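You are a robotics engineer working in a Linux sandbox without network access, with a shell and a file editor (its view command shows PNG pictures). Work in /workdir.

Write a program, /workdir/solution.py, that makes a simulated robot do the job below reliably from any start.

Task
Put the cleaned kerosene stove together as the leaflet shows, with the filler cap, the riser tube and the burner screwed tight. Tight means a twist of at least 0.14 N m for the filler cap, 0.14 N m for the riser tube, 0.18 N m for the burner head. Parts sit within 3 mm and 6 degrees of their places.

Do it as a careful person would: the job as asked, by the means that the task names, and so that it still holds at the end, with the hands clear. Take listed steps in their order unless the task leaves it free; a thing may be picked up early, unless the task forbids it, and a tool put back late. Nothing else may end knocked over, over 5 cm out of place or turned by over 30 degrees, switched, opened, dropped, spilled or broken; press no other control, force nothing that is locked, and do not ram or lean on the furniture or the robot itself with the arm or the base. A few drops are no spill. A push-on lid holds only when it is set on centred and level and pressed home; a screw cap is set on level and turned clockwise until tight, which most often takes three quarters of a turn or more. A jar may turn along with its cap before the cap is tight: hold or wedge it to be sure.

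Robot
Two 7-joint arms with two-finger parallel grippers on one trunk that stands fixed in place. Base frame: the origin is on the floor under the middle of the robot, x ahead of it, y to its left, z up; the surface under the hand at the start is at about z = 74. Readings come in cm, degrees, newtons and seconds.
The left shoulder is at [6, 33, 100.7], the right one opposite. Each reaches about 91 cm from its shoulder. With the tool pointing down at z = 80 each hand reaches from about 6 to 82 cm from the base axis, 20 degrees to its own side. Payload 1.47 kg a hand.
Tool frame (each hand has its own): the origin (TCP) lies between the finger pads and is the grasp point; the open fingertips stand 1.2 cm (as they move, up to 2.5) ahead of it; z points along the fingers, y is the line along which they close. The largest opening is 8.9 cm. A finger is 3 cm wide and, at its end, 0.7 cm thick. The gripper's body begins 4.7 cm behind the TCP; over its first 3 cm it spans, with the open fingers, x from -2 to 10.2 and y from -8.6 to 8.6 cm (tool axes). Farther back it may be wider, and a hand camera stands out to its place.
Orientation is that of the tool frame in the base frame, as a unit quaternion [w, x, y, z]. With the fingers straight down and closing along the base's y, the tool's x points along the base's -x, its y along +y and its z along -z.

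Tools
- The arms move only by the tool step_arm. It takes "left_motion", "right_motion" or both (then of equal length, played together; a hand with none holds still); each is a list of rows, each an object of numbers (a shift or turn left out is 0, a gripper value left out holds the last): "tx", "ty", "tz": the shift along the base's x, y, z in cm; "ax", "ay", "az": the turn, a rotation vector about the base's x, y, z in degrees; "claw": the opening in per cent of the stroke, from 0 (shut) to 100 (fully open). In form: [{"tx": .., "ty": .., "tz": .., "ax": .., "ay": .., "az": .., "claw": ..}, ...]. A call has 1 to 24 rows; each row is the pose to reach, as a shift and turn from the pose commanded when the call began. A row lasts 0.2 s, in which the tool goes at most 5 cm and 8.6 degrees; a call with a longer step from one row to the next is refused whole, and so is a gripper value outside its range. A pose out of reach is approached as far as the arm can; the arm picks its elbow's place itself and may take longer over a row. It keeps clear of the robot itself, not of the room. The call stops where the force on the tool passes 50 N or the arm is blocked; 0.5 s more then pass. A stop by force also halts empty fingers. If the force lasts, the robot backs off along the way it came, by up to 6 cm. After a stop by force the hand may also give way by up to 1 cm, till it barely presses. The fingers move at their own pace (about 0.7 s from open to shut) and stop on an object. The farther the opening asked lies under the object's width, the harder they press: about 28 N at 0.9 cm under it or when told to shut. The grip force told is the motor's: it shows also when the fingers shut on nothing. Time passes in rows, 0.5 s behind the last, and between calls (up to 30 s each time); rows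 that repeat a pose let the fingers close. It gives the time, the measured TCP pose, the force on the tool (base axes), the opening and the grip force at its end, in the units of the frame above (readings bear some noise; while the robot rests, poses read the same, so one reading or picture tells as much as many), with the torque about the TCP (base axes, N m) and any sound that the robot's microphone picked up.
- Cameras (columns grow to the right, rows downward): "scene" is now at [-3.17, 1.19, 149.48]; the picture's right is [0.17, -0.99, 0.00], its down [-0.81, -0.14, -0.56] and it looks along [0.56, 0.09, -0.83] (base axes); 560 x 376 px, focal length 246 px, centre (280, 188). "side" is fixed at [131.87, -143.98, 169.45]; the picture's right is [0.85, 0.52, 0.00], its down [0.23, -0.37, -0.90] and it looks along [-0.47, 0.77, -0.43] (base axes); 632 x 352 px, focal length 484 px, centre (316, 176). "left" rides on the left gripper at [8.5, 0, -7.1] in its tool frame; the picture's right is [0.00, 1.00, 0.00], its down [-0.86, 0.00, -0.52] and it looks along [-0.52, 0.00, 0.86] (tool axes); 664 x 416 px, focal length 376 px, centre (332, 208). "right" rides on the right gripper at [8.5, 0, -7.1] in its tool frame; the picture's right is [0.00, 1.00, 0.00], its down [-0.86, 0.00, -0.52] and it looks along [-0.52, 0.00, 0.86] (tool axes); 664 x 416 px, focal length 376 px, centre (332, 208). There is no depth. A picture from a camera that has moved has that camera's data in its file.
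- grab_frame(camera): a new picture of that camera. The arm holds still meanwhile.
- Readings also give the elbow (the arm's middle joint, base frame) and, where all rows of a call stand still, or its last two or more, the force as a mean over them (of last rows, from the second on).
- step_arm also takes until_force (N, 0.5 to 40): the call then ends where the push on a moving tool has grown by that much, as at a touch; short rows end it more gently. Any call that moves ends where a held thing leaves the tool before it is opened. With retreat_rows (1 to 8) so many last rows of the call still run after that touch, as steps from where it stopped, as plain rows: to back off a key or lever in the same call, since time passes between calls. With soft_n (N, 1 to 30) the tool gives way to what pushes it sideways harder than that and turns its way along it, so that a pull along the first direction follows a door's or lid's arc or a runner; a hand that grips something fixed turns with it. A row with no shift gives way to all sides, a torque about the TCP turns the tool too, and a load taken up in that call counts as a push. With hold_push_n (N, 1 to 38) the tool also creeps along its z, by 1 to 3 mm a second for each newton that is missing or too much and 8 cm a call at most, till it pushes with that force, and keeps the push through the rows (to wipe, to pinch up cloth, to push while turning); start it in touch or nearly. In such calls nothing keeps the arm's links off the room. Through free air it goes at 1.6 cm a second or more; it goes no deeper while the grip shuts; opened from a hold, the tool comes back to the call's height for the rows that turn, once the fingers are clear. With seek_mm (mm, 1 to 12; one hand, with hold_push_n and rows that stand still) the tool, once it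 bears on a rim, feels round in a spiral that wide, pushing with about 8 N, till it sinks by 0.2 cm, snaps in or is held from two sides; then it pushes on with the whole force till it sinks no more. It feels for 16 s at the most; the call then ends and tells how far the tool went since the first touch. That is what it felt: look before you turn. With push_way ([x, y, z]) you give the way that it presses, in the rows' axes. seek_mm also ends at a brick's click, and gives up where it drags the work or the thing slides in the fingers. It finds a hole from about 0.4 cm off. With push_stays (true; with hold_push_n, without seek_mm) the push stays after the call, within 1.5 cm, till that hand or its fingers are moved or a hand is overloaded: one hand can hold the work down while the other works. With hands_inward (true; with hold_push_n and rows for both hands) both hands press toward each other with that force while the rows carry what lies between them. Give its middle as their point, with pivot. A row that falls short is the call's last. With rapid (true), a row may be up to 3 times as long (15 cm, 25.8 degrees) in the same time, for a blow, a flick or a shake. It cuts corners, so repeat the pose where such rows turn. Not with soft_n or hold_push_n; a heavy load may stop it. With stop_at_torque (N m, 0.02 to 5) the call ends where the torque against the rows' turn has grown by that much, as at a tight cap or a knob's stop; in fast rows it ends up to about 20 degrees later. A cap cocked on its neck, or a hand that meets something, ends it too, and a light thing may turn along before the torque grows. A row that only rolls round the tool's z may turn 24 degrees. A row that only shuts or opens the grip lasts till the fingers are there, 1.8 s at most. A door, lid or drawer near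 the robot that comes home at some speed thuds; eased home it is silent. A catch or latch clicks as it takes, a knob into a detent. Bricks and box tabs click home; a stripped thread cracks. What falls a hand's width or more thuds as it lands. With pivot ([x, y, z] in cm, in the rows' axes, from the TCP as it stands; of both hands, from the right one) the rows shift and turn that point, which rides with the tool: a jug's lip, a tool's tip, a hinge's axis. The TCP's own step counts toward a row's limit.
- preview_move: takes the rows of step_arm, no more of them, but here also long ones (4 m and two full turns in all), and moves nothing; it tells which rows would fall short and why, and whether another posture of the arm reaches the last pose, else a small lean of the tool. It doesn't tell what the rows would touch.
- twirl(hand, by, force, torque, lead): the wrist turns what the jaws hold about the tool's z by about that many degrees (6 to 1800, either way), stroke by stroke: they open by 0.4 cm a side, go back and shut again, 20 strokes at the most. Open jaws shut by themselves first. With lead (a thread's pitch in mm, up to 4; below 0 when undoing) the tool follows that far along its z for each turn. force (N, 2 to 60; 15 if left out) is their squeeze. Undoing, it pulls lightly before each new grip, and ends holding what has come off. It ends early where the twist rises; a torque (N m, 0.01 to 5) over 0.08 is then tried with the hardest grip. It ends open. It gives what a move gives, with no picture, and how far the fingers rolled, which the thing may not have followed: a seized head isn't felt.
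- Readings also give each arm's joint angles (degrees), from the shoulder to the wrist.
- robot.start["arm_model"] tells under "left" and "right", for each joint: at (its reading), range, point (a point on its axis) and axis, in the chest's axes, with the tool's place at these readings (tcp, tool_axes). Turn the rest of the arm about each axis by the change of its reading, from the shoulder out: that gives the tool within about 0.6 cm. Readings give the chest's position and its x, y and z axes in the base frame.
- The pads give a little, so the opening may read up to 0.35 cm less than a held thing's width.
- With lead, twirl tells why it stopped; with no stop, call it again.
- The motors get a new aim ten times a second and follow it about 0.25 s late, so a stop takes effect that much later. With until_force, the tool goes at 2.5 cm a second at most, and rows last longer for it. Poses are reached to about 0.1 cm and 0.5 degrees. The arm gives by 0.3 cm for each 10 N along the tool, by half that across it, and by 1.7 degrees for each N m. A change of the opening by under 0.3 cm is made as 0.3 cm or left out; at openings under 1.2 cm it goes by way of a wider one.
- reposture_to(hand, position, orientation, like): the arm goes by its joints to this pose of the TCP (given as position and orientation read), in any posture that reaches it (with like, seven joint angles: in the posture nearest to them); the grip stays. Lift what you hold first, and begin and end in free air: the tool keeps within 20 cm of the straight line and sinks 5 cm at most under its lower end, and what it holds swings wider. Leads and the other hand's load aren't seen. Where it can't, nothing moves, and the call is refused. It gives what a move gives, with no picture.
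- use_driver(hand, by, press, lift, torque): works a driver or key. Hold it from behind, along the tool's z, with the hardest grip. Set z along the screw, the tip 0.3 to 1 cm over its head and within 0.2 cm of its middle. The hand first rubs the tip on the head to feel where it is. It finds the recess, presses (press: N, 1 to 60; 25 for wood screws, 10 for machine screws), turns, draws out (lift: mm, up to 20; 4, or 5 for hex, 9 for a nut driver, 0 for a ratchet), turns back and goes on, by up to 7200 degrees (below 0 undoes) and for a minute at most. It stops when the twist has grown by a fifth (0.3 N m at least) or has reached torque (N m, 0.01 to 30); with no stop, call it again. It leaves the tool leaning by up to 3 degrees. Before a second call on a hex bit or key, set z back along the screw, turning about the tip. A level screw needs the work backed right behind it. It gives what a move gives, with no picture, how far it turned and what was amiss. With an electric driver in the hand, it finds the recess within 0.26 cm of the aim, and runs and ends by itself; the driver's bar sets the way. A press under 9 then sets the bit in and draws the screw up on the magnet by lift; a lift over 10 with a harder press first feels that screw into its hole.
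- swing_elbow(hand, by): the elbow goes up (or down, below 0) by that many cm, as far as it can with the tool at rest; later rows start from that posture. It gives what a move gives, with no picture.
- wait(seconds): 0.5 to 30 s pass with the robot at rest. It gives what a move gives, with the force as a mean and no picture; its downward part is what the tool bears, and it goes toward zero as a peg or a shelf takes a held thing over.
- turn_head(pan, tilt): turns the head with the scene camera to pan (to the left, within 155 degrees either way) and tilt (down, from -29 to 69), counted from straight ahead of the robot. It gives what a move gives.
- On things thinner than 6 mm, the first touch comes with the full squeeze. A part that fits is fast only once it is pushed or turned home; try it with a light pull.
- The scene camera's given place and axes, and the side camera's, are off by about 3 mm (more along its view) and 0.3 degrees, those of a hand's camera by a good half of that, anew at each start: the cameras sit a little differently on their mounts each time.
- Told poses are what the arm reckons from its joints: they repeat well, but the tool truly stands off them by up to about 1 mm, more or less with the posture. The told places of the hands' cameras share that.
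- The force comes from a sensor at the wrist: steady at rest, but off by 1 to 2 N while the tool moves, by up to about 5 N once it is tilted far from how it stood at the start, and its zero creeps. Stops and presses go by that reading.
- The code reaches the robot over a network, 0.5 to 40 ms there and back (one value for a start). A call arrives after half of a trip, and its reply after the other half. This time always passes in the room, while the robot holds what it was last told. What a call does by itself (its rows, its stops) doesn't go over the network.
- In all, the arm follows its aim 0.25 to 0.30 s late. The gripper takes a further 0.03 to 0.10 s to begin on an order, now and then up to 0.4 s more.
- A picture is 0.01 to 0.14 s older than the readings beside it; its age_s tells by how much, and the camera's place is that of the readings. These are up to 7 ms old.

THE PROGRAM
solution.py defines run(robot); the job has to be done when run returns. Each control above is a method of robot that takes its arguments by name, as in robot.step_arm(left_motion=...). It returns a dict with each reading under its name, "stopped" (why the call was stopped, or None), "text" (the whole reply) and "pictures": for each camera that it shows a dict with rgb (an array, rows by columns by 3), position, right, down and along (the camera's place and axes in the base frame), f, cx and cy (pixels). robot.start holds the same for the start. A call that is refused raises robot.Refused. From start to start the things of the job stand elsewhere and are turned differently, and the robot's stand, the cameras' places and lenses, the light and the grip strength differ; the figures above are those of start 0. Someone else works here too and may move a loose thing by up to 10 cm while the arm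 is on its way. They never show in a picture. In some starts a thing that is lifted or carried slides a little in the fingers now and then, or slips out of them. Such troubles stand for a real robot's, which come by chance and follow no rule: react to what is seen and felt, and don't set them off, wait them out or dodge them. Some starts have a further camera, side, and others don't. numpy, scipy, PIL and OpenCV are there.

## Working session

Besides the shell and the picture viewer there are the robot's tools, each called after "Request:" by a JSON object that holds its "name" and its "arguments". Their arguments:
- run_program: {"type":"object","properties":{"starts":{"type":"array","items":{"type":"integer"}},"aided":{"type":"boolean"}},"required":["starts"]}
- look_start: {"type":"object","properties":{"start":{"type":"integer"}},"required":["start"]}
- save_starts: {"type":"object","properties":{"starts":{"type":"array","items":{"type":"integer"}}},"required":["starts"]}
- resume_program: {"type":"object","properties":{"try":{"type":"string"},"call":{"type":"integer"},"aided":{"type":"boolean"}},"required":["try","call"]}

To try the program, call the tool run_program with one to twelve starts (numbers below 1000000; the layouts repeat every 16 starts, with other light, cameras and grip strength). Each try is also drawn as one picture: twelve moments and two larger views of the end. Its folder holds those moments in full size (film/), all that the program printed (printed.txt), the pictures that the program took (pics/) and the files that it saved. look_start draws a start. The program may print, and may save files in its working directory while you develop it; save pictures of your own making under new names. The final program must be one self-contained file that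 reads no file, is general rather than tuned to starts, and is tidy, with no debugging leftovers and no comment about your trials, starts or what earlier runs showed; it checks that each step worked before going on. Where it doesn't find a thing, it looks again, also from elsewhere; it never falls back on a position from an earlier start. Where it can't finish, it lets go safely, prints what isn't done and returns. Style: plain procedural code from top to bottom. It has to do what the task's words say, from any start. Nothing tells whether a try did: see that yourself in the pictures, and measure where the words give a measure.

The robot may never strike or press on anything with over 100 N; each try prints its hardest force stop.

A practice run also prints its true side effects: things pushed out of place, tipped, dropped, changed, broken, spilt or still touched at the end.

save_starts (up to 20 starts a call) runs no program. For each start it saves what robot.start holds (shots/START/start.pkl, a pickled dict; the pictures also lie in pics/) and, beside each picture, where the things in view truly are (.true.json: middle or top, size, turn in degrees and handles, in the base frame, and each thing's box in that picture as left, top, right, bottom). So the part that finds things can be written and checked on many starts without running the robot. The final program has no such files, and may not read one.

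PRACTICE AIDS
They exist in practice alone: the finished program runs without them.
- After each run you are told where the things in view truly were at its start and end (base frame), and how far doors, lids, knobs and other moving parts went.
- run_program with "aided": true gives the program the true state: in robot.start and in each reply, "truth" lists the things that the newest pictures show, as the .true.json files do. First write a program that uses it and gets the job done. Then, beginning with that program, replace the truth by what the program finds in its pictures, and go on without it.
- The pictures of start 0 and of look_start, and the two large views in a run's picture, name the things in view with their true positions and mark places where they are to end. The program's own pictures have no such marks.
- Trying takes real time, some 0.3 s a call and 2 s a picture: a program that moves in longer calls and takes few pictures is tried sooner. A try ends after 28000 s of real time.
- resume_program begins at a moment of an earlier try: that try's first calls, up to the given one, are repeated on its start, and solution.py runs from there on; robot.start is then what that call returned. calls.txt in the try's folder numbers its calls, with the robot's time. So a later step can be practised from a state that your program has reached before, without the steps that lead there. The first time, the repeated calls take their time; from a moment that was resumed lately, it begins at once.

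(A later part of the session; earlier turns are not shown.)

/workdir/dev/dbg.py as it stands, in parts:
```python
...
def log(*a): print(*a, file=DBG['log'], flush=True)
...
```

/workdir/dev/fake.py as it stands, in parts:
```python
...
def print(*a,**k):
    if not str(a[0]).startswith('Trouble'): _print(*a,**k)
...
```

```bash
cd /workdir && python3 - <<'E'
import glob,re,collections,numpy as np
C=collections.defaultdict(list); H=collections.defaultdict(list); L=collections.defaultdict(list)
for f in sorted(glob.glob('runs/02[3-7]*/log.txt')+glob.glob('runs/030*/log.txt')):
    cur=None; pend=None
    for l in open(f):
        m=re.match(r'CHECK (\w+ \w+) ([\d.]+)',l)
        if m: C['leg' if 'leg' in m[1] else m[1]].append((float(m[2]),f[5:16]))
        m=re.match(r'  last look ([\d.]+)',l)
        if m: pend=float(m[1])
        m=re.match(r'took (\w+ \w+)',l)
        if m: cur='leg' if 'leg' in m[1] else m[1]; L[cur].append((pend,f[5:16]))
        m=re.match(r'in hand ([\d.]+)',l)
        if m: H[cur].append((float(m[1]),f[5:16]))
for t,D in (('CHECK',C),('HAND',H),('LAST',L)):
    for k,v in D.items():
        v.sort(); print(t,k,len(v),'median',v[len(v)//2][0],'low',[a for a,_ in v[:9]],v[0][1],v[1][1])
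E
grep "in hand\|took\|last look\|lowered\|CHECK\|seen second" runs/030_start50/log.txt | sed -n '/seen second/,/CHECK second/p' | tail -22
```

```text
CHECK filler cap 40 median 0.61 low [0.49, 0.5, 0.51, 0.52, 0.53, 0.54, 0.54, 0.55, 0.57] 025_start17 027_start49
CHECK pump plunger 19 median 0.59 low [0.47, 0.5, 0.53, 0.53, 0.55, 0.55, 0.58, 0.59, 0.59] 023_start27 023_start31
CHECK riser tube 38 median 0.58 low [0.44, 0.47, 0.48, 0.49, 0.51, 0.51, 0.52, 0.53, 0.55] 027_start49 025_start17
CHECK spirit cup 19 median 0.51 low [0.36, 0.37, 0.39, 0.39, 0.46, 0.47, 0.48, 0.49, 0.5] 025_start17 025_start47
CHECK burner head 38 median 0.62 low [0.42, 0.44, 0.45, 0.52, 0.52, 0.52, 0.53, 0.53, 0.53] 023_start27 027_start49
CHECK flame ring 19 median 0.54 low [0.41, 0.44, 0.47, 0.51, 0.51, 0.52, 0.53, 0.54, 0.54] 027_start49 025_start47
CHECK flame cap 18 median 0.63 low [0.52, 0.56, 0.57, 0.6, 0.61, 0.62, 0.62, 0.63, 0.63] 027_start55 027_start49
CHECK leg 55 median 0.73 low [0.05, 0.27, 0.5, 0.53, 0.53, 0.57, 0.57, 0.62, 0.63] 027_start48 030_start50
CHECK pan ring 11 median 0.63 low [0.45, 0.48, 0.49, 0.57, 0.57, 0.63, 0.64, 0.65, 0.66] 025_start47 023_start27
HAND filler cap 44 median 0.67 low [0.44, 0.52, 0.53, 0.54, 0.55, 0.56, 0.57, 0.58, 0.6] 027_start49 025_start47
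HAND pump plunger 46 median 0.66 low [0.54, 0.56, 0.56, 0.57, 0.6, 0.6, 0.6, 0.61, 0.61] 023_start27 027_start53
HAND riser tube 57 median 0.64 low [0.51, 0.51, 0.52, 0.52, 0.53, 0.53, 0.53, 0.54, 0.54] 025_start17 027_start56
HAND spirit cup 42 median 0.41 low [0.32, 0.34, 0.34, 0.36, 0.36, 0.36, 0.37, 0.37, 0.37] 025_start17 027_start50
HAND burner head 42 median 0.59 low [0.46, 0.47, 0.49, 0.5, 0.51, 0.52, 0.54, 0.55, 0.55] 027_start61 027_start61
HAND flame ring 39 median 0.6 low [0.43, 0.48, 0.53, 0.54, 0.54, 0.55, 0.57, 0.57, 0.58] 027_start49 025_start47
HAND flame cap 39 median 0.5 low [0.38, 0.38, 0.38, 0.41, 0.41, 0.42, 0.43, 0.43, 0.43] 023_start27 025_start21
HAND leg 140 median 0.67 low [0.02, 0.39, 0.42, 0.45, 0.52, 0.55, 0.56, 0.56, 0.58] 030_start61 030_start52
HAND pan ring 24 median 0.51 low [0.44, 0.44, 0.46, 0.47, 0.48, 0.49, 0.49, 0.49, 0.5] 025_start17 027_start49
LAST filler cap 26 median 0.7 low [0.58, 0.59, 0.59, 0.64, 0.64, 0.64, 0.65, 0.65, 0.65] 027_start49 027_start49
LAST pump plunger 28 median 0.67 low [0.53, 0.6, 0.61, 0.61, 0.61, 0.63, 0.63, 0.63, 0.64] 027_start53 023_start31
LAST riser tube 27 median 0.67 low [0.57, 0.57, 0.57, 0.59, 0.61, 0.63, 0.63, 0.63, 0.64] 025_start17 027_start49
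LAST spirit cup 28 median 0.45 low [0.36, 0.4, 0.41, 0.41, 0.42, 0.42, 0.42, 0.43, 0.43] 027_start61 027_start61
LAST burner head 26 median 0.59 low [0.44, 0.48, 0.51, 0.53, 0.54, 0.54, 0.56, 0.57, 0.58] 023_start27 027_start49
LAST flame ring 24 median 0.5 low [0.41, 0.43, 0.45, 0.45, 0.45, 0.46, 0.46, 0.47, 0.48] 025_start20 027_start55
LAST flame cap 22 median 0.38 low [0.23, 0.29, 0.29, 0.3, 0.31, 0.31, 0.34, 0.35, 0.36] 027_start50 027_start50
LAST leg 107 median 0.62 low [0.25, 0.26, 0.32, 0.37, 0.38, 0.39, 0.4, 0.44, 0.47] 030_start52 027_start55
LAST pan ring 13 median 0.6 low [0.44, 0.51, 0.55, 0.57, 0.59, 0.6, 0.6, 0.61, 0.64] 025_start20 027_start49
  lowered 1.27
  lowered 1.27
  lowered 1.25
  lowered 1.19
  lowered 1.25
  lowered 1.25
  lowered 1.24
  lowered 1.23
  lowered 1.21
  lowered 1.2
  lowered 1.2
  lowered 1.2
  lowered 1.19
  lowered 1.14
  lowered 1.19
  lowered 1.19
  lowered 1.18
  lowered 1.18
  lowered 1.16
  lowered 1.16
  lowered 0.84
CHECK second leg 0.27 [-0.22  0.03 -0.14] 0.5
```

```bash
cd /workdir && ls && wc -l src/*.py && cat dev/build.sh && cat dev/drop.py && cat dev/droplegs.py && cat dev/dbg.py
```

```text
dev
pics
runs
shots
solution.py
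src
start0
tmp
   18 src/00_head.py
  105 src/10_geom.py
  108 src/20_shapes.py
  142 src/30_fit.py
  234 src/35_search.py
  158 src/40_arms.py
   40 src/45_camera.py
  224 src/50_travel.py
  213 src/55_survey.py
  127 src/57_fallen.py
  309 src/60_grasp.py
  232 src/70_mount.py
   49 src/80_run.py
 1959 total
#!/bin/bash
# usage: build.sh [dev files appended]
cd /workdir; python3 - "$@" <<'P'
import glob,sys
s='\n'.join(open(f).read().rstrip('\n')+'\n\n' for f in sorted(glob.glob('src/*.py'))+['dev/'+a for a in sys.argv[1:]])
open('solution.py','w').write(s.rstrip('\n')+'\n')
compile(s,'solution.py','exec')
P
# ---- development only: lets parts fall on purpose, to try the recovery
import random
DROP = {}
TRUE_NAME = lambda n: 'stove leg' if n in LEGS else n
def _fall(hand, phase):
    name = STATE[hand]['load']
    if not name or DROP.get(name) != phase: return
    DROP[name] = None
    STATE['fallen'][name] = POSES[name], tool(hand) @ STATE[hand]['grip']; STATE['lost'].add(name); STATE[hand]['load'] = None
    log('DROP', name, phase, apply(STATE['fallen'][name][1], middle(kind(name))))
    play(hand, [row(opening=gap(hand) + 1.6)] * 7)
    raise Trouble('the %s slipped out of the fingers' % name)
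_take, _jump, _in_hand, _lower, _locate, _look2 = take, jump, in_hand, lower, locate, look
def take(name, plan):
    _take(name, plan); _fall(plan['hand'], 'lift')
def jump(hand, T, q):
    if DROP.get(STATE[hand]['load']) == 'carry' and distance(tool(hand), T)[0] > 8:
        q0 = reading(hand, 'joint angles'); m = q0 + (q - q0) * random.uniform(0.3, 0.85)
        if _jump(hand, forward(hand, m)[0], m): _fall(hand, 'carry')
    return _jump(hand, T, q)
def in_hand(hand, view):
    s = _in_hand(hand, view)
    if random.random() < 0.6: _fall(hand, 'hover')
    return s
def lower(hand, goal, force):
    _fall(hand, 'hover'); _fall(hand, 'carry')
    return _lower(hand, goal, force)
TRUTH = {}
class _Spy:
    def __init__(s, r): s.r = r
    def __getattr__(s, k): return getattr(s.r, k)
    def grab_frame(s, **a):
        r = s.r.grab_frame(**a)
        for t in r.get('truth') or []:
            TRUTH[t['name'], tuple(np.round(np.array(t['centre']) / 1.5)) if t['name'] == 'stove leg' else 0] = t
        return r
_recover = recover
def recover(name):
    TRUTH.clear()
    try: _recover(name)
    finally:
        T = POSES[name]; c = centre_of(name); known = [centre_of(l) for l in LEGS if l != name]
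        ts = [t for t in TRUTH.values() if t['name'] == TRUE_NAME(name) and (name not in LEGS or min(np.linalg.norm(k - t['centre']) for k in known) > 1)]
        log('LOCATED', name, name not in STATE['lost'], c, round(angle(T[:3, 2], Z)), 'true', [(t['centre'], t['tilt'], round(float(np.linalg.norm(c - t['centre'])), 1)) for t in ts])
def _pack(v):
    d = {a: b for a, b in v.items() if isinstance(a, str) and a not in ('hiders', 'fresh', 'cues')}
    d['rgb'] = cv2.imencode('.png', np.clip(v['rgb'] + .5, 0, 255).astype(np.uint8))[1]
    return d
def locate(name, views, spots, close):
    pickle.dump({'name': name, 'views': [_pack(v) for v in views], 'before': [_pack(v) for v in STATE['overview']] if len(views) > 2 else [], 'spots': spots, 'close': close,
                 'poses': dict(POSES), 'truth': list(TRUTH.values()), 'fallen': STATE['fallen'][name],
                 'state': {k: v for k, v in STATE.items() if k not in ('robot', 'now', 'overview')},
                 'start': {k: STATE['robot'].start[k] for k in ('arm_model', 'chest position')}}, open('drop%04d.pkl' % DBG['calls'], 'wb'))
    found = _locate(name, views, spots, close)
    log('  locate', len(views), [(apply(T, middle(kind(name))).round(1), round(float(m), 2)) for T, m in found[:3]])
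    return found
NEEDS = {'spirit cup': ['riser tube'], 'burner head': ['riser tube'], 'flame ring': ['burner head'], 'flame cap': ['burner head'], 'pan ring': list(LEGS)}
_persist, _run2 = persist, run
def persist(step, *a, tries=7):
    if step is not mount: return _persist(step, *a, tries=tries)
    if any(n not in STATE['mounted'] for n in NEEDS.get(a[0], [])): log('SKIPPED', a[0]); return None
    try: t = _persist(step, *a, tries=5)
    except Exception:
        import traceback; log(traceback.format_exc()); t = 'crash'
    if t: log('FAILED', a[0], t); _persist(free_hands, tries=2)
    return None
def run(robot):
    random.seed(str(robot.start['left_position']) + str(robot.start['pictures']['left']['rgb'].sum()))
    for name in ORDER:
        if random.random() < {'pan ring': 1, 'riser tube': 0.4, 'burner head': 0.5}.get(name, 0.6):
            DROP[name] = random.choice(['lift', 'carry', 'hover', 'hover'])
    log('DROPS', DROP)
    _run2(_Spy(robot))

ORDER = LEGS
def run(robot):
    random.seed(str(robot.start['left_position']) + str(robot.start['pictures']['left']['rgb'].sum()))
    for name in ORDER: DROP[name] = random.choice(['carry', 'hover'])
    log('DROPS', DROP)
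    _run2(_Spy(robot))
# ---- development only: checkpoints, logging and overlays
import pickle, os, glob, time
np.set_printoptions(precision=2, suppress=True, linewidth=200)
DBG = {'calls': 0, 'views': [], 'n': 0, 'log': open('log.txt', 'w')}
def log(*a): print(*a, file=DBG['log'], flush=True)
def note(name, merit):
    log('  seen', name, round(float(merit), 2), apply(POSES[name], middle(kind(name))).round(2), 'tilt', round(angle(POSES[name][:3, 2], Z), 1), round(heading(POSES[name][:3, 0]), 1) if name not in PROFILES else '')
def _flush():
    for k, v in DBG['views']:
        keep = {a: b for a, b in v.items() if isinstance(a, str) and a not in ('hiders', 'fresh', 'cues')}
        keep['rgb'] = cv2.imencode('.png', np.clip(v['rgb'] + .5, 0, 255).astype(np.uint8))[1]
        poses = dict(POSES)
        for h in HANDS:
            if STATE[h]['load'] and h == v['hand']: poses[STATE[h]['load']] = v['tool'] @ STATE[h]['grip']
        pickle.dump((keep, poses, v.get('load')), open('v%03d.pkl' % k, 'wb'))
    DBG['views'] = []
_call, _look = call, look
def call(control, **a):
    _flush()
    DBG['calls'] += 1
    try:
        return _call(control, **a)
    except STATE['robot'].Refused as e:
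        DBG['calls'] -= 1; log('   REFUSED', control, str(e)[:150])
        if control == 'reposture_to':
            h = a['hand']; s = told_pose(h); R = Rotation.from_quat(np.roll(a['orientation'], -1)).as_matrix()
            why = STATE['robot'].preview_move(**{h + '_motion': [row(a['position'] - s[:3, 3], rotvec(R @ s[:3, :3].T))]})['text']
            log('      from', reading(h, 'joint angles').round(), 'to', np.round(a['like']), np.round(a['position'], 1), R[:, 2], why[:260])
        control = None; raise
    finally:
        if control:
            r = STATE['now']
            h = a.get('hand') or ('left' if 'left_motion' in a else 'right')
            opts = {k: v for k, v in a.items() if k not in ('hand', 'left_motion', 'right_motion', 'position', 'orientation', 'like', 'push_way')}
            log('%d %s %s %s p%s f%s m%s g%.2f/%.0f %s' % (DBG['calls'], control[:4], h[0], opts or '', reading(h, 'position'), reading(h, 'force').round(1), reading(h, 'wrist_torque'), gap(h), reading(h, 'grasp_force'), (r['stopped'] or '')[:90]), *([reading(h, 'joint angles').round(), 'asked', np.round(a['like'])] if 'like' in a and np.abs(reading(h, 'joint angles') - a['like']).max() > 15 else []))
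            if 'seek_mm' in a or 'sound' in r['text'] or 'heard' in r['text']: log('     TEXT', [l for l in r['text'].split('\n') if not l.startswith(('left_', 'right_', 'chest', 'head', 'time'))])
def look(hand):
    _flush()
    v = _look(hand); DBG['calls'] += 1; v['gap'] = gap(hand); v['load'] = STATE[hand]['load']
    DBG['views'].append((DBG['calls'], v)); log(DBG['calls'], 'look', hand)
    return v
def checkpoint(label):
    _flush()
    log('== checkpoint', label, 'call', DBG['calls'], 't', STATE['now']['time_s'], time.strftime('%H:%M:%S'))
    pickle.dump(({k: v for k, v in STATE.items() if k not in ('robot', 'now', 'overview')}, POSES, DBG['calls'], {k: STATE['robot'].start[k] for k in ('arm_model', 'chest position')}), open('cp_%s.pkl' % label.replace(' ', '_'), 'wb'))
def begin(robot, cp):
    STATE.update(robot=robot, now=robot.start)
    s, p, DBG['calls'], st = pickle.load(open(glob.glob('/workdir/runs/' + cp)[0], 'rb'))
    STATE.update(s); POSES.update(p)
    for k in st: robot.start.setdefault(k, st[k])
_run = run
def run(robot):
    try: _run(robot)
    finally: _flush()
_roll = roll
def roll(hand, degrees, pace, **o):
    try: return _roll(hand, degrees, pace, **o)
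    except STATE['robot'].Refused: return _roll(hand, degrees, 8.4, **o)
```

```bash
cd /workdir && cat src/00_head.py src/10_geom.py src/20_shapes.py
```

```text
"""Puts the kerosene stove together in the order of its leaflet.

The hand cameras are calibrated on the fingers. Every part is found by fitting
its shape to the edges in their pictures: before it is taken, in the fingers,
and again where it has been put.
"""
from collections import Counter
from itertools import islice

import cv2
import numpy as np
from scipy import ndimage
from scipy.spatial import Delaunay, cKDTree
from scipy.spatial.transform import Rotation


STATE = {}   # the robot, its last reply, and what is known about each hand
POSES = {}   # where each thing was last seen
# ------------------------------------------------------------------ geometry
# Lengths are in cm and angles in degrees. A pose is a 4 x 4 matrix.

X, Y, Z = np.eye(3)


def unit(v):
    return np.asarray(v, float) / max(np.linalg.norm(v), 1e-12)


def rot(axis, degrees):
    return cv2.Rodrigues(unit(axis) * np.radians(degrees))[0]


def rotvec(R):
    return np.degrees(Rotation.from_matrix(R).as_rotvec())


def frame(R=np.eye(3), p=(0, 0, 0)):
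    T = np.eye(4)
    T[:3, :3], T[:3, 3] = R, p
    return T


def shift(*p):
    return frame(p=np.ravel(p))


def turn(axis, degrees):
    return frame(rot(axis, degrees))


def apply(T, points):
    return np.asarray(points, float) @ T[:3, :3].T + T[:3, 3]


def angle(a, b):
    return np.degrees(np.arccos(np.clip(unit(a) @ unit(b), -1, 1)))


def heading(v):
    return np.degrees(np.arctan2(v[1], v[0]))


def swing(a, b):
    """The shortest rotation that takes direction a to direction b."""
    axis = np.cross(a, b)
    if np.linalg.norm(axis) < 1e-9:
        axis = np.cross(a, [0.6, 0.8, 0.01])
    return rot(axis, angle(a, b))


def lathe(profile, T=np.eye(4), n=36):
    """A solid of revolution about z from a closed, anticlockwise (r, z) outline."""
    r, z = np.array(profile, float).T
    a = 2 * np.pi * np.arange(n) / n
    V = np.stack([np.outer(r, np.cos(a)), np.outer(r, np.sin(a)), np.outer(z, np.ones(n))], -1)
    F = []
    for i in range(len(r)):
        j = (i + 1) % len(r)
        for k in range(n):
            m = (k + 1) % n
            if r[i] > 0:
                F.append((i * n + k, i * n + m, j * n + m * (r[j] > 0)))
            if r[j] > 0:
                F.append((i * n + k * (r[i] > 0), j * n + m, j * n + k))
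    return apply(T, V.reshape(-1, 3)), np.array(F)


def prism(outline, y0, y1, T=np.eye(4)):
    """A convex, anticlockwise (x, z) outline, drawn out from y0 to y1."""
    n = len(outline)
    V = [(x, y, z) for y in sorted((y0, y1)) for x, z in outline]
    F = [f for i in range(1, n - 1) for f in ((0, i, i + 1), (n, n + i + 1, n + i))]
    F += [f for i in range(n) for j in [(i + 1) % n] for f in ((i, n + i, n + j), (i, n + j, j))]
    return apply(T, V), np.array(F)


def box(x0, x1, y0, y1, z0, z1, T=np.eye(4)):
    return prism([(x0, z0), (x1, z0), (x1, z1), (x0, z1)], y0, y1, T)


def mesh(*solids):
    """Joins solids and lists their edges, each with the two faces that meet there."""
    starts = np.cumsum([0] + [len(v) for v, _ in solids])
    V = np.vstack([v for v, _ in solids])
    F = np.vstack([f + s for (_, f), s in zip(solids, starts)])
    N = np.cross(V[F[:, 1]] - V[F[:, 0]], V[F[:, 2]] - V[F[:, 0]])
    N /= np.linalg.norm(N, axis=1)[:, None] + 1e-12
    owner = {(f[i], f[(i + 1) % 3]): k for k, f in enumerate(F.tolist()) for i in range(3)}
    E = np.array([(i, j, k, owner[j, i]) for (i, j), k in owner.items() if i < j])
    bend = (N[E[:, 2]] * N[E[:, 3]]).sum(1)
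    keep = bend < 0.99999
    return {'V': V, 'F': F, 'N': N, 'E': E[keep], 'sharp': bend[keep] < 0.8}



def surface(shape, spacing):
    """Points all over a mesh, about spacing apart."""
    corners = shape['V'][shape['F']]
    area = np.linalg.norm(np.cross(corners[:, 1] - corners[:, 0], corners[:, 2] - corners[:, 0]), axis=1)
    chance = np.random.default_rng(0)
    faces = chance.choice(len(area), int(4 * area.sum() / spacing ** 2), p=area / area.sum())
    points = np.r_[shape['V'], (chance.dirichlet([1, 1, 1], len(faces))[:, None] @ corners[faces])[:, 0]]
    return points[np.unique(np.round(points / spacing), axis=0, return_index=True)[1]]
# -------------------------------------------------------------------- shapes
# A part's origin is the middle of its foot and its z points up as it is mounted.

TABLE = 74.0
PLATE = 0.8
LEGS = ('first leg', 'second leg', 'third leg')

PROFILES = {
    'filler cap': [(0.55, 0), (1.42, 0), (1.42, 1.4), (0.9, 1.52), (0, 1.6), (0, 1.2), (0.55, 1.2)],
    'pump plunger': [(0, 0), (0.69, 0), (0.69, 0.85), (0.27, 0.85), (0.27, 2.57), (0.4, 2.57), (0.68, 2.97),
                     (0.68, 3.96), (1.13, 3.96), (1.13, 4.57), (0.27, 4.57), (0.27, 5.57), (0.78, 5.57),
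                     (1.19, 5.87), (1.19, 7.0), (0.76, 7.27), (0, 7.28)],
    'riser tube': [(0.55, 0), (1.32, 0), (1.32, 1.8), (0.68, 2.2), (0.68, 3.0), (1.07, 3.19), (1.07, 3.4),
                   (0.37, 3.4), (0.37, 4.54), (0.27, 4.69), (0, 4.69), (0, 1.2), (0.55, 1.2)],
    'spirit cup': [(0.45, 0), (2.69, 0), (2.69, 1.2), (2.5, 1.2), (2.5, 0.16), (0.45, 0.16)],
    'burner head': [(0.4, 0), (1.29, 0), (1.29, 0.4), (0.9, 0.72), (0.9, 1.35), (1.7, 2.1), (1.7, 3.2), (2.68, 3.2),
                    (2.68, 3.5), (2.09, 3.5), (2.09, 4.68), (1.89, 4.9), (1.25, 4.9), (1.12, 4.75), (1.12, 3.65),
                    (0, 3.65), (0, 1.0), (0.4, 1.0)],
    'flame ring': [(2.2, 0), (2.49, 0), (2.49, 1.8), (2.2, 1.8)],
    'flame cap': [(0, 0), (1.0, 0), (1.0, 0.7), (1.5, 0.7), (1.69, 1.0), (1.18, 1.23), (1.18, 2.07), (0.94, 2.23),
                  (0, 2.31)],
    'pan ring': [(6.19, 0), (8.89, 0), (8.89, 0.98), (8.39, 0.98), (8.29, 0.72), (6.8, 0.72), (6.7, 0.98), (6.19, 0.98)],
    'tank body': [(0, 0), (7.4, 0), (7.4, 0.6), (8.36, 1.08), (8.36, 4.19), (7.7, 5.08), (5.6, 6.6), (2.8, 7.45), (0, 7.7)],
}

# Places in the tank's frame, whose x points the way of the pump tube.
FILLER_NECK = turn(Z, 120) @ shift(6.0, 0, 7.3)
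CENTRE_NECK = shift(0, 0, 8.3)
PUMP_MOUTH = shift(9.2, 0, 9.92) @ turn(Y, 40)
SOCKETS = [turn(Z, a) @ shift(9.3, 0, 5.05) @ turn(Z, 180) for a in (60, 180, 300)]
RACK_SLOTS = [shift(0, y, PLATE) @ turn(Y, 1.4) for y in (-5.5, 0, 5.5)]


def neck(radius, T):
    return lathe([(0, -1.6), (radius, -1.6), (radius, 0), (0.49, 0), (0.49, 0.86), (0.39, 1.0), (0, 1.0)], T, 24)


def socket(T):
    outer = [(-0.83, -0.6), (1.0, -0.6), (1.0, 0.6), (-0.83, 0.6)]
    inner = [(-0.53, -0.28), (0.53, -0.28), (0.53, 0.28), (-0.53, 0.28)]
    V = [(x, y, z) for ring, z in ((outer, -3.97), (outer, 0), (inner, 0), (inner, -3.97)) for x, y in ring]
    F = []
    for a in range(4):
        for k in range(4):
            b, m = (a + 1) % 4, (k + 1) % 4
            F += [(4 * a + k, 4 * a + m, 4 * b + m), (4 * a + k, 4 * b + m, 4 * b + k)]
    return apply(T, V), np.array(F)


def leg(T=np.eye(4)):
    """The bar, the arm that bears the pan ring (along x) and the horn above it."""
    return [prism(points, -0.24, 0.24, T) for points in (
        [(-0.3, 0), (0.3, 0), (0.49, 0.6), (0.49, 17.67), (-0.49, 17.67), (-0.49, 0.6)],
        [(0.49, 16.5), (3.99, 17.2), (3.99, 17.67), (0.49, 17.67)],
        [(-0.49, 17.67), (0.1, 17.67), (0.1, 18.2), (-0.32, 19.08), (-0.49, 19.08)])]


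SOLIDS = {name: [lathe(profile, n=30 if np.max(profile) < 8 else 66)] for name, profile in PROFILES.items()}
SOLIDS['tank fittings'] = [neck(1.31, CENTRE_NECK), neck(1.21, FILLER_NECK), *map(socket, SOCKETS),
                           lathe([(0, -5), (1.07, -5), (1.07, 0), (0.8, 0), (0.8, -4), (0, -4)], PUMP_MOUTH, 24)]
SOLIDS['tank'] = SOLIDS['tank body'] + SOLIDS['tank fittings']
SOLIDS['leg'] = leg()
SOLIDS['rack blocks'] = [box(-1.59, 1.59, -7.48, 7.48, PLATE, 3.8), box(7.2, 10.8, -12.8, -9.2, PLATE, 3.8)]
SOLIDS['rack'] = SOLIDS['rack blocks'] + [box(-4.95, 12.95, -14.95, 8.95, 0, PLATE)]
SOLIDS['board'] = [box(-17, 17, -12.5, 12.5, 0, PLATE), box(3.5, 4.5, -9, 9, PLATE, 1.6), box(10.5, 11.5, -7, 7, PLATE, 1.6)]
SHAPES = {name: mesh(*solids) for name, solids in SOLIDS.items()}
POINTS = {name: surface(shape, 0.35 if np.ptp(shape['V']) < 10 or name == 'leg' else 0.6) for name, shape in SHAPES.items()}
PLATES = {'board': ((-17, -12.5), (17, 12.5)), 'rack': ((-4.95, -14.95), (12.95, 8.95))}


def kind(name):
    return 'leg' if name in LEGS else name


def fingertip(gap):
    """How far the fingertips stand ahead of the TCP; the linkage swings them on an arc."""
    return np.sqrt(5.5 ** 2 - (gap / 2 - 0.95) ** 2) - 3.0


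def rounded(half, z0, z1):
    c = 0.21
    return [(-half, z0), (half, z0), (half, z1 - c), (half - c, z1), (c - half, z1), (-half, z1 - c)]


def finger_shape(gap):
    tip, y, solids = fingertip(gap), gap / 2, []
    for s in (-1, 1):
        solids += [prism(rounded(1.47, tip - 3.8, tip - 0.128), s * y, s * (y + 0.204)),
                   prism(rounded(1.544, tip - 3.9, tip), s * (y + 0.205), s * (y + 0.696)),
                   box(-0.733, 0.733, s * (y + 0.697), s * (y + 1.396), tip - 3.9, tip - 1.112)]
    return mesh(*solids)


def knuckle_shape(gap):
    tip, y = fingertip(gap), gap / 2
    return mesh(*[box(-1.6, 1.6, s * (y + 0.3), s * (y + 3.2), tip - 7, tip - 3.5) for s in (-1, 1)])


def hand_boxes(gap):
    """Boxes (low corner, high corner) in the tool frame that hold the hand; the first two are the fingertips."""
    tip, y = fingertip(gap), gap / 2
    pairs = [((-1.55, y, tip - 4), (1.55, y + 0.7, tip)), ((-0.8, y, tip - 4), (0.8, y + 1.4, tip - 1.1)),
             ((-1.6, y, tip - 6), (1.6, y + 2.7, tip - 3.1))]
    boxes = [b for lo, hi in pairs for b in ((lo, hi), ((lo[0], -hi[1], lo[2]), (hi[0], -lo[1], hi[2])))]
    wide = max(y + 4.2, 5.6)
    return np.array(boxes + [((-2, -wide, -11), (2, wide, -4.7)), ((-3.9, -4.5, -16), (3.9, 4.5, -7.7)),
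                             ((0, -2.6, -11), (10.3, 2.6, -5.6)), ((-4.8, -4.8, -28), (4.8, 4.8, -15))])
```

```bash
cd /workdir && cat src/30_fit.py src/35_search.py
```

```text
# ------------------------------------------------------- fitting shapes to edges
# A view is a picture with its camera's pose 'T', with the shapes that may hide something
# in it, 'hiders', as (mesh, pose) pairs, and with a mask of the pixels whose edges count, 'fresh'.


def project(view, points):
    """Pixels and depths of points."""
    c = (np.asarray(points, float) - view['T'][:3, 3]) @ view['T'][:3, :3]
    depth = np.maximum(c[..., 2], 0.5)
    return view['f'] * c[..., :2] / depth[..., None] + view['centre'], depth


def rays(view, pixels):
    d = (np.asarray(pixels, float) - view['centre']) / view['f']
    return np.concatenate([d, np.ones_like(d[..., :1])], -1) @ view['T'][:3, :3].T


def on_level(view, pixels, z):
    """Where the rays through pixels meet the height z."""
    d, eye = rays(view, pixels), view['T'][:3, 3]
    return eye + d * ((z - eye[2]) / np.minimum(d[..., 2:], -1e-3))


def inside(view, pixels, margin=2):
    h, w = view['rgb'].shape[:2]
    return ((pixels >= margin) & (pixels <= np.array([w, h]) - 1 - margin)).all(-1)


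def sample(image, pixels):
    u = np.asarray(pixels, np.float32)
    flat = u.reshape(len(u), -1, 2)
    out = cv2.remap(image, flat, None, cv2.INTER_LINEAR, borderMode=cv2.BORDER_REPLICATE)
    return out.reshape(u.shape[:-1] + image.shape[2:])


def facing(view, shape, T):
    eye = apply(np.linalg.inv(T), view['T'][:3, 3])
    return ((eye - shape['V'][shape['F'][:, 0]]) * shape['N']).sum(1) > 0


def covered(view, shapes, pixels, depth):
    """Which of the pixels show one of the shapes nearer than the given depth."""
    hit = np.zeros(len(pixels), bool)
    for shape, T in shapes if len(pixels) else ():
        u, d = project(view, apply(T, shape['V']))
        F = shape['F'][facing(view, shape, T)]
        F = F[(u[F].max(1) > pixels.min(0)).all(1) & (u[F].min(1) < pixels.max(0)).all(1) & (d[F].min(1) > 0.5)]
        corners = np.dstack([u[F], np.ones(F.shape)])
        solid = np.abs(np.linalg.det(corners)) > 1e-4
        if solid.any():
            inverse = np.linalg.inv(corners[solid]).transpose(2, 1, 0).astype(np.float32)
            weights = np.c_[pixels, np.ones(len(pixels))].astype(np.float32) @ inverse
            i, j = np.nonzero(weights.min(0) > -1e-4)
            nearness = (weights[:, i, j].T / d[F[solid]][j]).sum(1)
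            hit[i[nearness * np.broadcast_to(depth, hit.shape)[i] > 1]] = True
    return hit


def outline(view, shape, T, spacing=3.0, rim=False):
    """Points on the shape's visible edges, or on its silhouette alone (rim).

    Returns their own coordinates, their pixels, the outward normals, and which lie on a contour.
    """
    front = facing(view, shape, T)
    E = shape['E']
    contour = front[E[:, 2]] != front[E[:, 3]]
    use = contour | (shape['sharp'] & front[E[:, 2]] & (not rim))
    E, contour = E[use], contour[use]
    E = np.where(front[E[:, 2:3]], E, E[:, [1, 0, 3, 2]])
    u, _ = project(view, apply(T, shape['V']))
    along = u[E[:, 1]] - u[E[:, 0]]
    length = np.linalg.norm(along, axis=1) + 1e-9
    ends = np.cumsum(length)
    at = np.arange(spacing / 2, ends[-1], max(spacing, ends[-1] / 1500))
    k = np.searchsorted(ends, at)
    back = ((ends[k] - at) / length[k])[:, None]
    own = shape['V'][E[k, 0]] * back + shape['V'][E[k, 1]] * (1 - back)
    normal = along[k, ::-1] * [-1, 1] / length[k, None]
    pixels, depth = project(view, apply(T, own))
    seen = inside(view, pixels, 3)
    seen[seen] = ~covered(view, [(shape, T)], (pixels + 0.3 * normal * contour[k, None])[seen], depth[seen] - 0.12)
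    if rim:
        seen[seen] = ~covered(view, [(shape, T)], (pixels + 1.5 * normal)[seen], 1e3)
    for side in (-2, 2):
        seen[seen] = ~covered(view, view['hiders'], (pixels + side * normal)[seen], depth[seen])
    return own[seen], pixels[seen], normal[seen], contour[k][seen]


def edge_peaks(view, pixels, normal, reach):
    """Offsets and strengths (0 to 1) of the picture's edges across each point."""
    s = np.arange(-reach - 1, reach + 1.01, 0.5)
    line = pixels[:, None] + normal[:, None] * s[:, None]
    side = normal[:, None, ::-1] * [-1, 1]
    strip = sum(sample(view['rgb'], line + k * side) for k in (-1, 0, 1)) / 3
    step = strip[:, 2:] - strip[:, :-2]
    grey = step.mean(2, keepdims=True)
    slope = np.sqrt(grey[..., 0] ** 2 + ((step - grey) ** 2).sum(2))
    a, b, c = slope[:, :-2], slope[:, 1:-1], slope[:, 2:]
    peak = (b > a) & (b >= c)
    offset = s[2:-2] + np.where(peak, 0.25 * (a - c) / np.minimum(a - 2 * b + c, -1e-6), 0)
    contrast = (b / (3.0 + 0.05 * strip[:, 2:-2].mean(2))) ** 2
    return offset, peak * sample(view['fresh'], line[:, 2:-2]) * contrast / (1 + contrast) * np.sqrt(b / (b.max(1, keepdims=True) + 1e-6))


def fit(shape, T, views, spread, reach=(6, 3, 2), prior=None, rim=False):
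    """Moves the shape (if None, each view's own) onto the edges in the views.

    spread says how far it may be from the prior pose: cm along and degrees about
    that pose's own axes. Returns the pose and the share of its edges that are seen.
    """
    prior = T if prior is None else prior
    stiffness = np.diag(1 / np.r_[spread[:3], np.radians(spread[3:])] ** 2)
    support = 0.0
    for far in reach:
        found = []
        for view in views:
            own, pixels, normal, contour = outline(view, shape or view['shape'], T, rim=rim)
            if len(own):
                found.append((view, own, pixels, normal, np.where(contour, 1, 0.5), *edge_peaks(view, pixels, normal, far)))
        if not found:
            return T, 0.0
        for width in np.geomspace(far * 0.6, max(far * 0.2, 0.6), 6):
            away = np.r_[(T[:3, 3] - prior[:3, 3]) @ prior[:3, :3], np.radians(rotvec(prior[:3, :3].T @ T[:3, :3]))]
            A, b, agree, total = stiffness.copy(), -stiffness @ away, 0.0, 0.0
            for view, own, pixels, normal, weight, offset, strength in found:
                P = apply(T, own)
                u, depth = project(view, P)
                miss = offset - ((u - pixels) * normal).sum(1)[:, None]
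                w = strength * np.exp(-0.5 * (miss / width) ** 2)
                mass = w.sum(1)
                g = np.c_[view['f'] * normal, -((u - view['centre']) * normal).sum(1)] / depth[:, None]
                g = g @ view['T'][:3, :3].T
                J = np.c_[g @ prior[:3, :3], np.cross(P - T[:3, 3], g) @ prior[:3, :3]]
                trust = 0.2 * weight / (mass + 0.25)
                A += J.T @ (J * (trust * mass)[:, None])
                b += J.T @ (trust * (w * miss).sum(1))
                agree, total = agree + weight @ w.max(1), total + weight.sum()
            d = np.linalg.solve(A, b)
            T = frame(cv2.Rodrigues(prior[:3, :3] @ d[3:])[0] @ T[:3, :3], T[:3, 3] + prior[:3, :3] @ d[:3])
            support = agree / max(total, 20)
    return T, support

# ------------------------------------------------------------ searching for things

BRASS, DARK, RED, GREY, PLAIN, FRESH = range(2, 8)
TONES = {'pan ring': DARK, 'flame cap': DARK, 'flame ring': None, 'leg': None, 'pump plunger': RED, 'board': GREY, 'rack': GREY}
LEVEL = ('tank body', 'tank fittings', 'rack blocks', *PLATES)
INVERTIBLE = ('filler cap', 'pump plunger', 'spirit cup', 'burner head', 'flame cap')
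TEMPLATES = {}


def middle(name):
    V = SHAPES[name]['V']
    return (V.min(0) + V.max(0)) / 2


def rests(name):
    """The rotations in which a thing can rest on a flat top, but for its heading."""
    if name in PROFILES and name not in LEVEL:
        half = np.array(PROFILES[name], float)
        hull = cv2.convexHull(np.float32(np.r_[half, half * [-1, 1]]))[:, 0]
        sides = np.roll(hull, -1, 0) - hull
        tilts = {round(abs(heading(side))) for side in sides if np.linalg.norm(side) > 1.1} | {180}
        return [rot(Y, tilt) for tilt in sorted(tilts) if tilt < 170 or name in INVERTIBLE]
    return [rot(X, 90), rot(X, -90), rot(Y, 78.3), rot(Y, -90)] if name == 'leg' else [np.eye(3)]


def template(name, R):
    """For the thing turned by R and seen from above: 40 points on its silhouette and 24 on any of its edges.

    Each comes with its outward normal, about the thing's middle and in its own axes.
    """
    eye = frame(R.T @ rot(X, 180), middle(name) + R.T @ Z * 40)
    view = {'T': eye, 'f': 800, 'centre': np.array([500, 500]), 'rgb': np.empty((1000, 1000, 0)), 'hiders': []}
    points = []
    for rim, count in ((True, 40), (False, 24)):
        own, pixels, normal, _ = outline(view, SHAPES[name], np.eye(4), rim=rim)
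        order = np.argsort(np.arctan2(*(pixels - 500).T))
        pick = order[np.arange(count) * len(order) // count]
        points.append(np.stack([own[pick] - middle(name), normal[pick] @ eye[:3, :2].T]))
    return np.concatenate(points, 1).astype(np.float32)


def brass(rgb):
    """How surely each pixel is yellowish, or so bright that it has no colour left."""
    r, g, b = np.moveaxis(rgb, -1, 0)
    yellow = np.minimum(((r - b) / (r + b + 10) - 0.12) / 0.15, ((g - b) / (np.abs(r - b) + 5) - 0.2) / 0.2)
    return np.clip(np.maximum(yellow, (rgb.min(-1) - 215) / 20), 0, 1)


def silhouettes(view, shapes):
    mask = np.zeros(view['rgb'].shape[:2], np.uint8)
    for shape, T in shapes:
        for corners in project(view, apply(T, shape['V']))[0][shape['F']]:
            cv2.fillConvexPoly(mask, np.int32(np.clip(corners, -9999, 9999)), 1)
    return mask


def cues(view, blur):
    """For each pixel: the direction of its edge (two numbers), its four tones, whether it is in plain view, and fresh too."""
    if blur not in view['cues']:
        light = np.log(view['rgb'] + 12)
        gx, gy = (cv2.Sobel(light, -1, k, 1 - k, scale=1 / 8) for k in (1, 0))
        xx, yy, xy = (gx * gx).sum(2), (gy * gy).sum(2), (gx * gy).sum(2)
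        edges = np.dstack([xx - yy, 2 * xy]) / (xx + yy + 0.004)[..., None]
        red = np.clip(3 * (light[..., 0] + light[..., 2] - 2 * light[..., 1]) - 1, 0, 1)
        grey = np.clip(4 * (light[..., 0] - light[..., 2]), -9, 0.5)
        maps = np.dstack([edges * (1 + blur / 3) * view['fresh'][..., None], brass(view['rgb']), -2.5 * light.mean(2), red, grey])
        maps = cv2.GaussianBlur(maps, (0, 0), blur)
        plain = cv2.erode(1 - silhouettes(view, view['hiders']), np.ones((7, 7)), borderValue=0)
        view['cues'][blur] = np.dstack([maps, plain, plain * view['fresh']]).reshape(-1, 8)
    return view['cues'][blur]


def cues_at(view, blur, u):
    """The cues at pixels, which are given as columns and rows."""
    h, w = view['rgb'].shape[:2]
    return cues(view, blur).take(np.clip(u[1] + 0.5, 0, h - 1).astype(int) * w + np.clip(u[0] + 0.5, 0, w - 1).astype(int), 0)


def templates(name, rotations, eye):
    """A thing's templates, which of them suits each of many poses, and its rotation; eye points from each to the camera."""
    if name not in TEMPLATES:
        rolled = [rot(X, 90) @ rot(Z, roll) for roll in range(0, 360, 20)] if name == 'leg' else rests(name)
        turned = [rot(Y, -a) for a in range(0, 181, 10)] if name in PROFILES else rolled
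        TEMPLATES[name] = np.array([template(name, R) for R in turned]), np.array([R[2] for R in turned])
    shapes, sides = TEMPLATES[name]
    if name not in PROFILES:
        return shapes, np.argmax((eye[:, None] @ rotations)[:, 0] @ sides.T, 1), rotations
    axis = rotations[:, :, 2]
    side = np.cross(axis, eye) + 1e-6
    sine = np.linalg.norm(side, axis=1)
    side /= sine[:, None]
    slant = np.degrees(np.arctan2(sine, (axis * eye).sum(1)))
    return shapes, np.round(slant / 10).astype(int), np.stack([np.cross(side, axis), side, axis], 2)


def likeness(name, views, centres, rotations, blur, step=1):
    """How well the views show the thing at each of many poses of its middle; about 1 at best."""
    total, seen = np.zeros((2, len(centres)))
    tone, rim = TONES.get(name, BRASS), 40 // step
    for view in views:
        some = inside(view, project(view, centres)[0], -12 * np.abs(SHAPES[name]['V'][:, :2]).max())
        eye = view['T'][:3, 3] - centres[some]
        shapes, which, R = templates(name, rotations[some], eye)
        own = shapes[:, :, ::step][which]
        points, normals = (own @ np.float32(R.transpose(0, 2, 1) @ view['T'][:3, :3])[:, None]).transpose(1, 3, 0, 2)
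        points = points - np.float32(eye @ view['T'][:3, :3]).T[:, :, None]
        slope = points[:2] / np.maximum(points[2], 0.5)
        n = normals[:2] - slope * normals[2]
        n /= np.sqrt(n[0] ** 2 + n[1] ** 2 + 1e-9)
        u = slope * np.float32(view['f']) + np.float32(view['centre'])[:, None, None]
        on = cues_at(view, blur, u)
        within, beyond = (cues_at(view, blur, (u + side * (1 + blur) * n)[..., :rim]) for side in (-1, 1))
        score = ((on[..., 0] * (n[0] ** 2 - n[1] ** 2) + on[..., 1] * 2 * n[0] * n[1]) * on[..., PLAIN]).mean(1)
        if tone:
            contrast = (np.clip(within[..., tone] - beyond[..., tone], -1, 1) * on[:, :rim, FRESH]).mean(1)
            score = 0.6 * score + (0.4 * contrast if tone != RED else np.minimum(contrast, 0.25))
        if tone in (DARK, None):
            score -= 0.5 * (within[..., BRASS] * on[:, :rim, PLAIN]).mean(1)
        total[some] += score
        seen[some] += on[..., PLAIN].mean(1)
    return total / (np.maximum(seen, min(0.8 * len(views), 1.5)) + 0.1 * min(len(views), 2))


def promising(name, views, spots):
    """The spots where the views show the thing's colour."""
    tone = TONES.get(name, BRASS)
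    if tone not in (BRASS, RED) or name == 'rack blocks':
        return spots
    shown = np.zeros(len(spots), bool)
    for height in (1.5, 3, 7):
        there = np.array([cues_at(view, 3, project(view, np.c_[spots, np.full(len(spots), TABLE + height)])[0].T) for view in views])
        shown |= (there[..., tone] * there[..., PLAIN]).sum(0) > 0.25 * there[..., PLAIN].sum(0)
    if not shown.any():
        return spots
    return spots[cKDTree(spots[shown]).query(spots, distance_upper_bound=5)[0] < (4 if tone == RED else 1)]


def ground(points):
    """The height of the table, or of the plate on it, under each point."""
    height = np.full(points.shape[:-1], TABLE)
    for name, (low, high) in PLATES.items():
        if name in POSES:
            own = apply(np.linalg.inv(POSES[name]), points)
            height[(own[..., 0] > low[0]) & (own[..., 0] < high[0]) & (own[..., 1] > low[1]) & (own[..., 1] < high[1])] += PLATE
    return height


def resting(name, centres, rotations):
    """The heights at which the middle of a thing so placed and turned touches the ground."""
    if name in LEVEL:
        return np.full(len(centres), TABLE + middle(name)[2])
    points = (POINTS[name][::1 + len(POINTS[name]) // 500] - middle(name)) @ rotations.transpose(0, 2, 1)
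    return (ground(points + centres[:, None]) - points[..., 2]).max(1) + PLATE * (name == 'pan ring')


def laid(name, spot, R):
    """The pose of a thing that rests, turned by R, with its middle over the spot."""
    centre = np.r_[spot, 0.0]
    centre[2] = resting(kind(name), centre[None], R[None])[0]
    return frame(R, centre - R @ middle(kind(name)))


def search(name, views, spots, count=12):
    """The likeliest poses of a thing that rests near one of the spots (x, y), the best first, with their likeness."""
    size = np.ptp(SHAPES[name]['V'], axis=0).max()
    spots = promising(name, views, spots)
    if size > 30:
        spots = spots[np.unique(np.round(spots / 1.5), axis=0, return_index=True)[1]]
    centres = np.c_[spots, np.zeros(len(spots))]
    floor = TABLE if name in LEVEL else ground(centres)
    found = []
    for rest in rests(name):
        centres[:, 2] = floor + resting(name, np.zeros((1, 3)), rest[None]) - TABLE
        round_ = name in PROFILES and abs(rest[2, 2]) > 0.99
        for yaw in np.arange(0, 360, 360 if round_ else 30 if size < 10 else 8):
            R = rot(Z, yaw) @ rest
            score = likeness(name, views, centres, np.broadcast_to(R, (len(spots), 3, 3)), 6 if size > 30 else 3, 2)
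            found += [(score[i], centres[i].copy(), R) for i in np.argsort(-score)[:40]]
    seeds = []
    for score, centre, R in sorted(found, key=lambda f: -f[0]):
        if len(seeds) < count and all(np.linalg.norm(centre - c) > 1.5 or angle(R[:, 2], S[:, 2]) > 35 for c, S in seeds):
            seeds.append((centre, R))
    best = []
    for T, score in sorted((anneal(name, views, *seed, size) for seed in seeds), key=lambda f: -f[1]):
        if all(distance(T, other)[0] > 0.5 or angle(T[:3, 2], other[:3, 2]) > 12 for other, _ in best):
            best.append((T, score))
    return best


def anneal(name, views, centre, R, size):
    """Climbs to the likeliest low resting pose near the given one by trying ever smaller changes."""
    chance = np.random.default_rng(0)
    lean = 0 if name in LEVEL else 0.8 / size
    for width, blur in ((1, 3), (1, 3), (0.7, 2), (0.5, 2), (0.5, 1), (0.35, 1), (0.25, 1), (0.15, 1)):
        change = chance.normal(0, width, (200, 6)) * [0.5, 0.5, 0, lean, lean, 1.2 / size]
        change[:80, 3:5], change[0] = 0, 0
        centres, rotations = centre + change[:, :3], Rotation.from_rotvec(change[:, 3:]).as_matrix() @ R
        centres[:, 2] = resting(name, centres, rotations)
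        score = likeness(name, views, centres, rotations, blur)
        best = np.argmax(score - 0.4 * centres[:, 2])
        centre, R = centres[best], rotations[best]
    return frame(R, centre - R @ middle(name)), score[best]


def refine(name, T, views, reach=(4, 2.5, 2)):
    """Fits the pose of a resting thing from a close guess; where the ground is even, it lies flat on it."""
    spread = np.array([0.5, 0.5, 0.5, 5, 5, 5.0])
    floor = ground(apply(T, POINTS[name]))
    if name in ('tank', *PLATES):
        T, spread = frame(rot(Z, heading(T[:3, 0])), [*T[:2, 3], TABLE]), [0.5, 0.5, 0.08, 0.15, 0.15, 4]
    elif abs(T[2, 2]) > 0.98 and np.ptp(floor[apply(T, POINTS[name])[:, 2] < T[2, 3] + 9]) == 0 or abs(T[2, 2]) > 0.995:
        T = laid(name, apply(T, middle(name))[:2], swing(T[:3, 2], Z * T[2, 2]) @ T[:3, :3])
        spread = [0.5, 0.5, 0.08, 0.7, 0.7, 5]
    return fit(SHAPES[name], T, views, spread, reach)


def candidates(name, views, spots):
    """Fitted poses of a thing that rests near one of the spots, the best first, each with its merit."""
    guesses = search({'tank': 'tank body', 'rack': 'rack blocks'}.get(name, name), views, spots)
    if name == 'tank':
        rotations = np.array([rot(Z, yaw) for yaw in range(0, 360, 2)])
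        centres = guesses[0][0][:3, 3] + rotations @ middle('tank fittings')
        score = likeness('tank fittings', views, centres, rotations, 2)
        peaks = np.nonzero(score == ndimage.maximum_filter1d(score, 15, mode='wrap'))[0]
        guesses = [anneal('tank fittings', views, centres[i], rotations[i], 18) for i in sorted(peaks, key=lambda i: -score[i])[:3]]
    elif name in PLATES:
        both = [T @ turn(Z, half) for T, _ in guesses[:2] for half in (0, 180)]
        guesses = sorted((anneal(name, views, apply(T, middle(name)), T[:3, :3], 30) for T in both), key=lambda f: -f[1])
    found = []
    for T, score in guesses[:5]:
        if not found or score > 0.7 * guesses[0][1]:
            T, support = refine(name, T, views)
            found.append((T, (score + support) / 2 - 0.06 * (T[2, 2] < -0.9)))
    return sorted(found, key=lambda f: -f[1])
```

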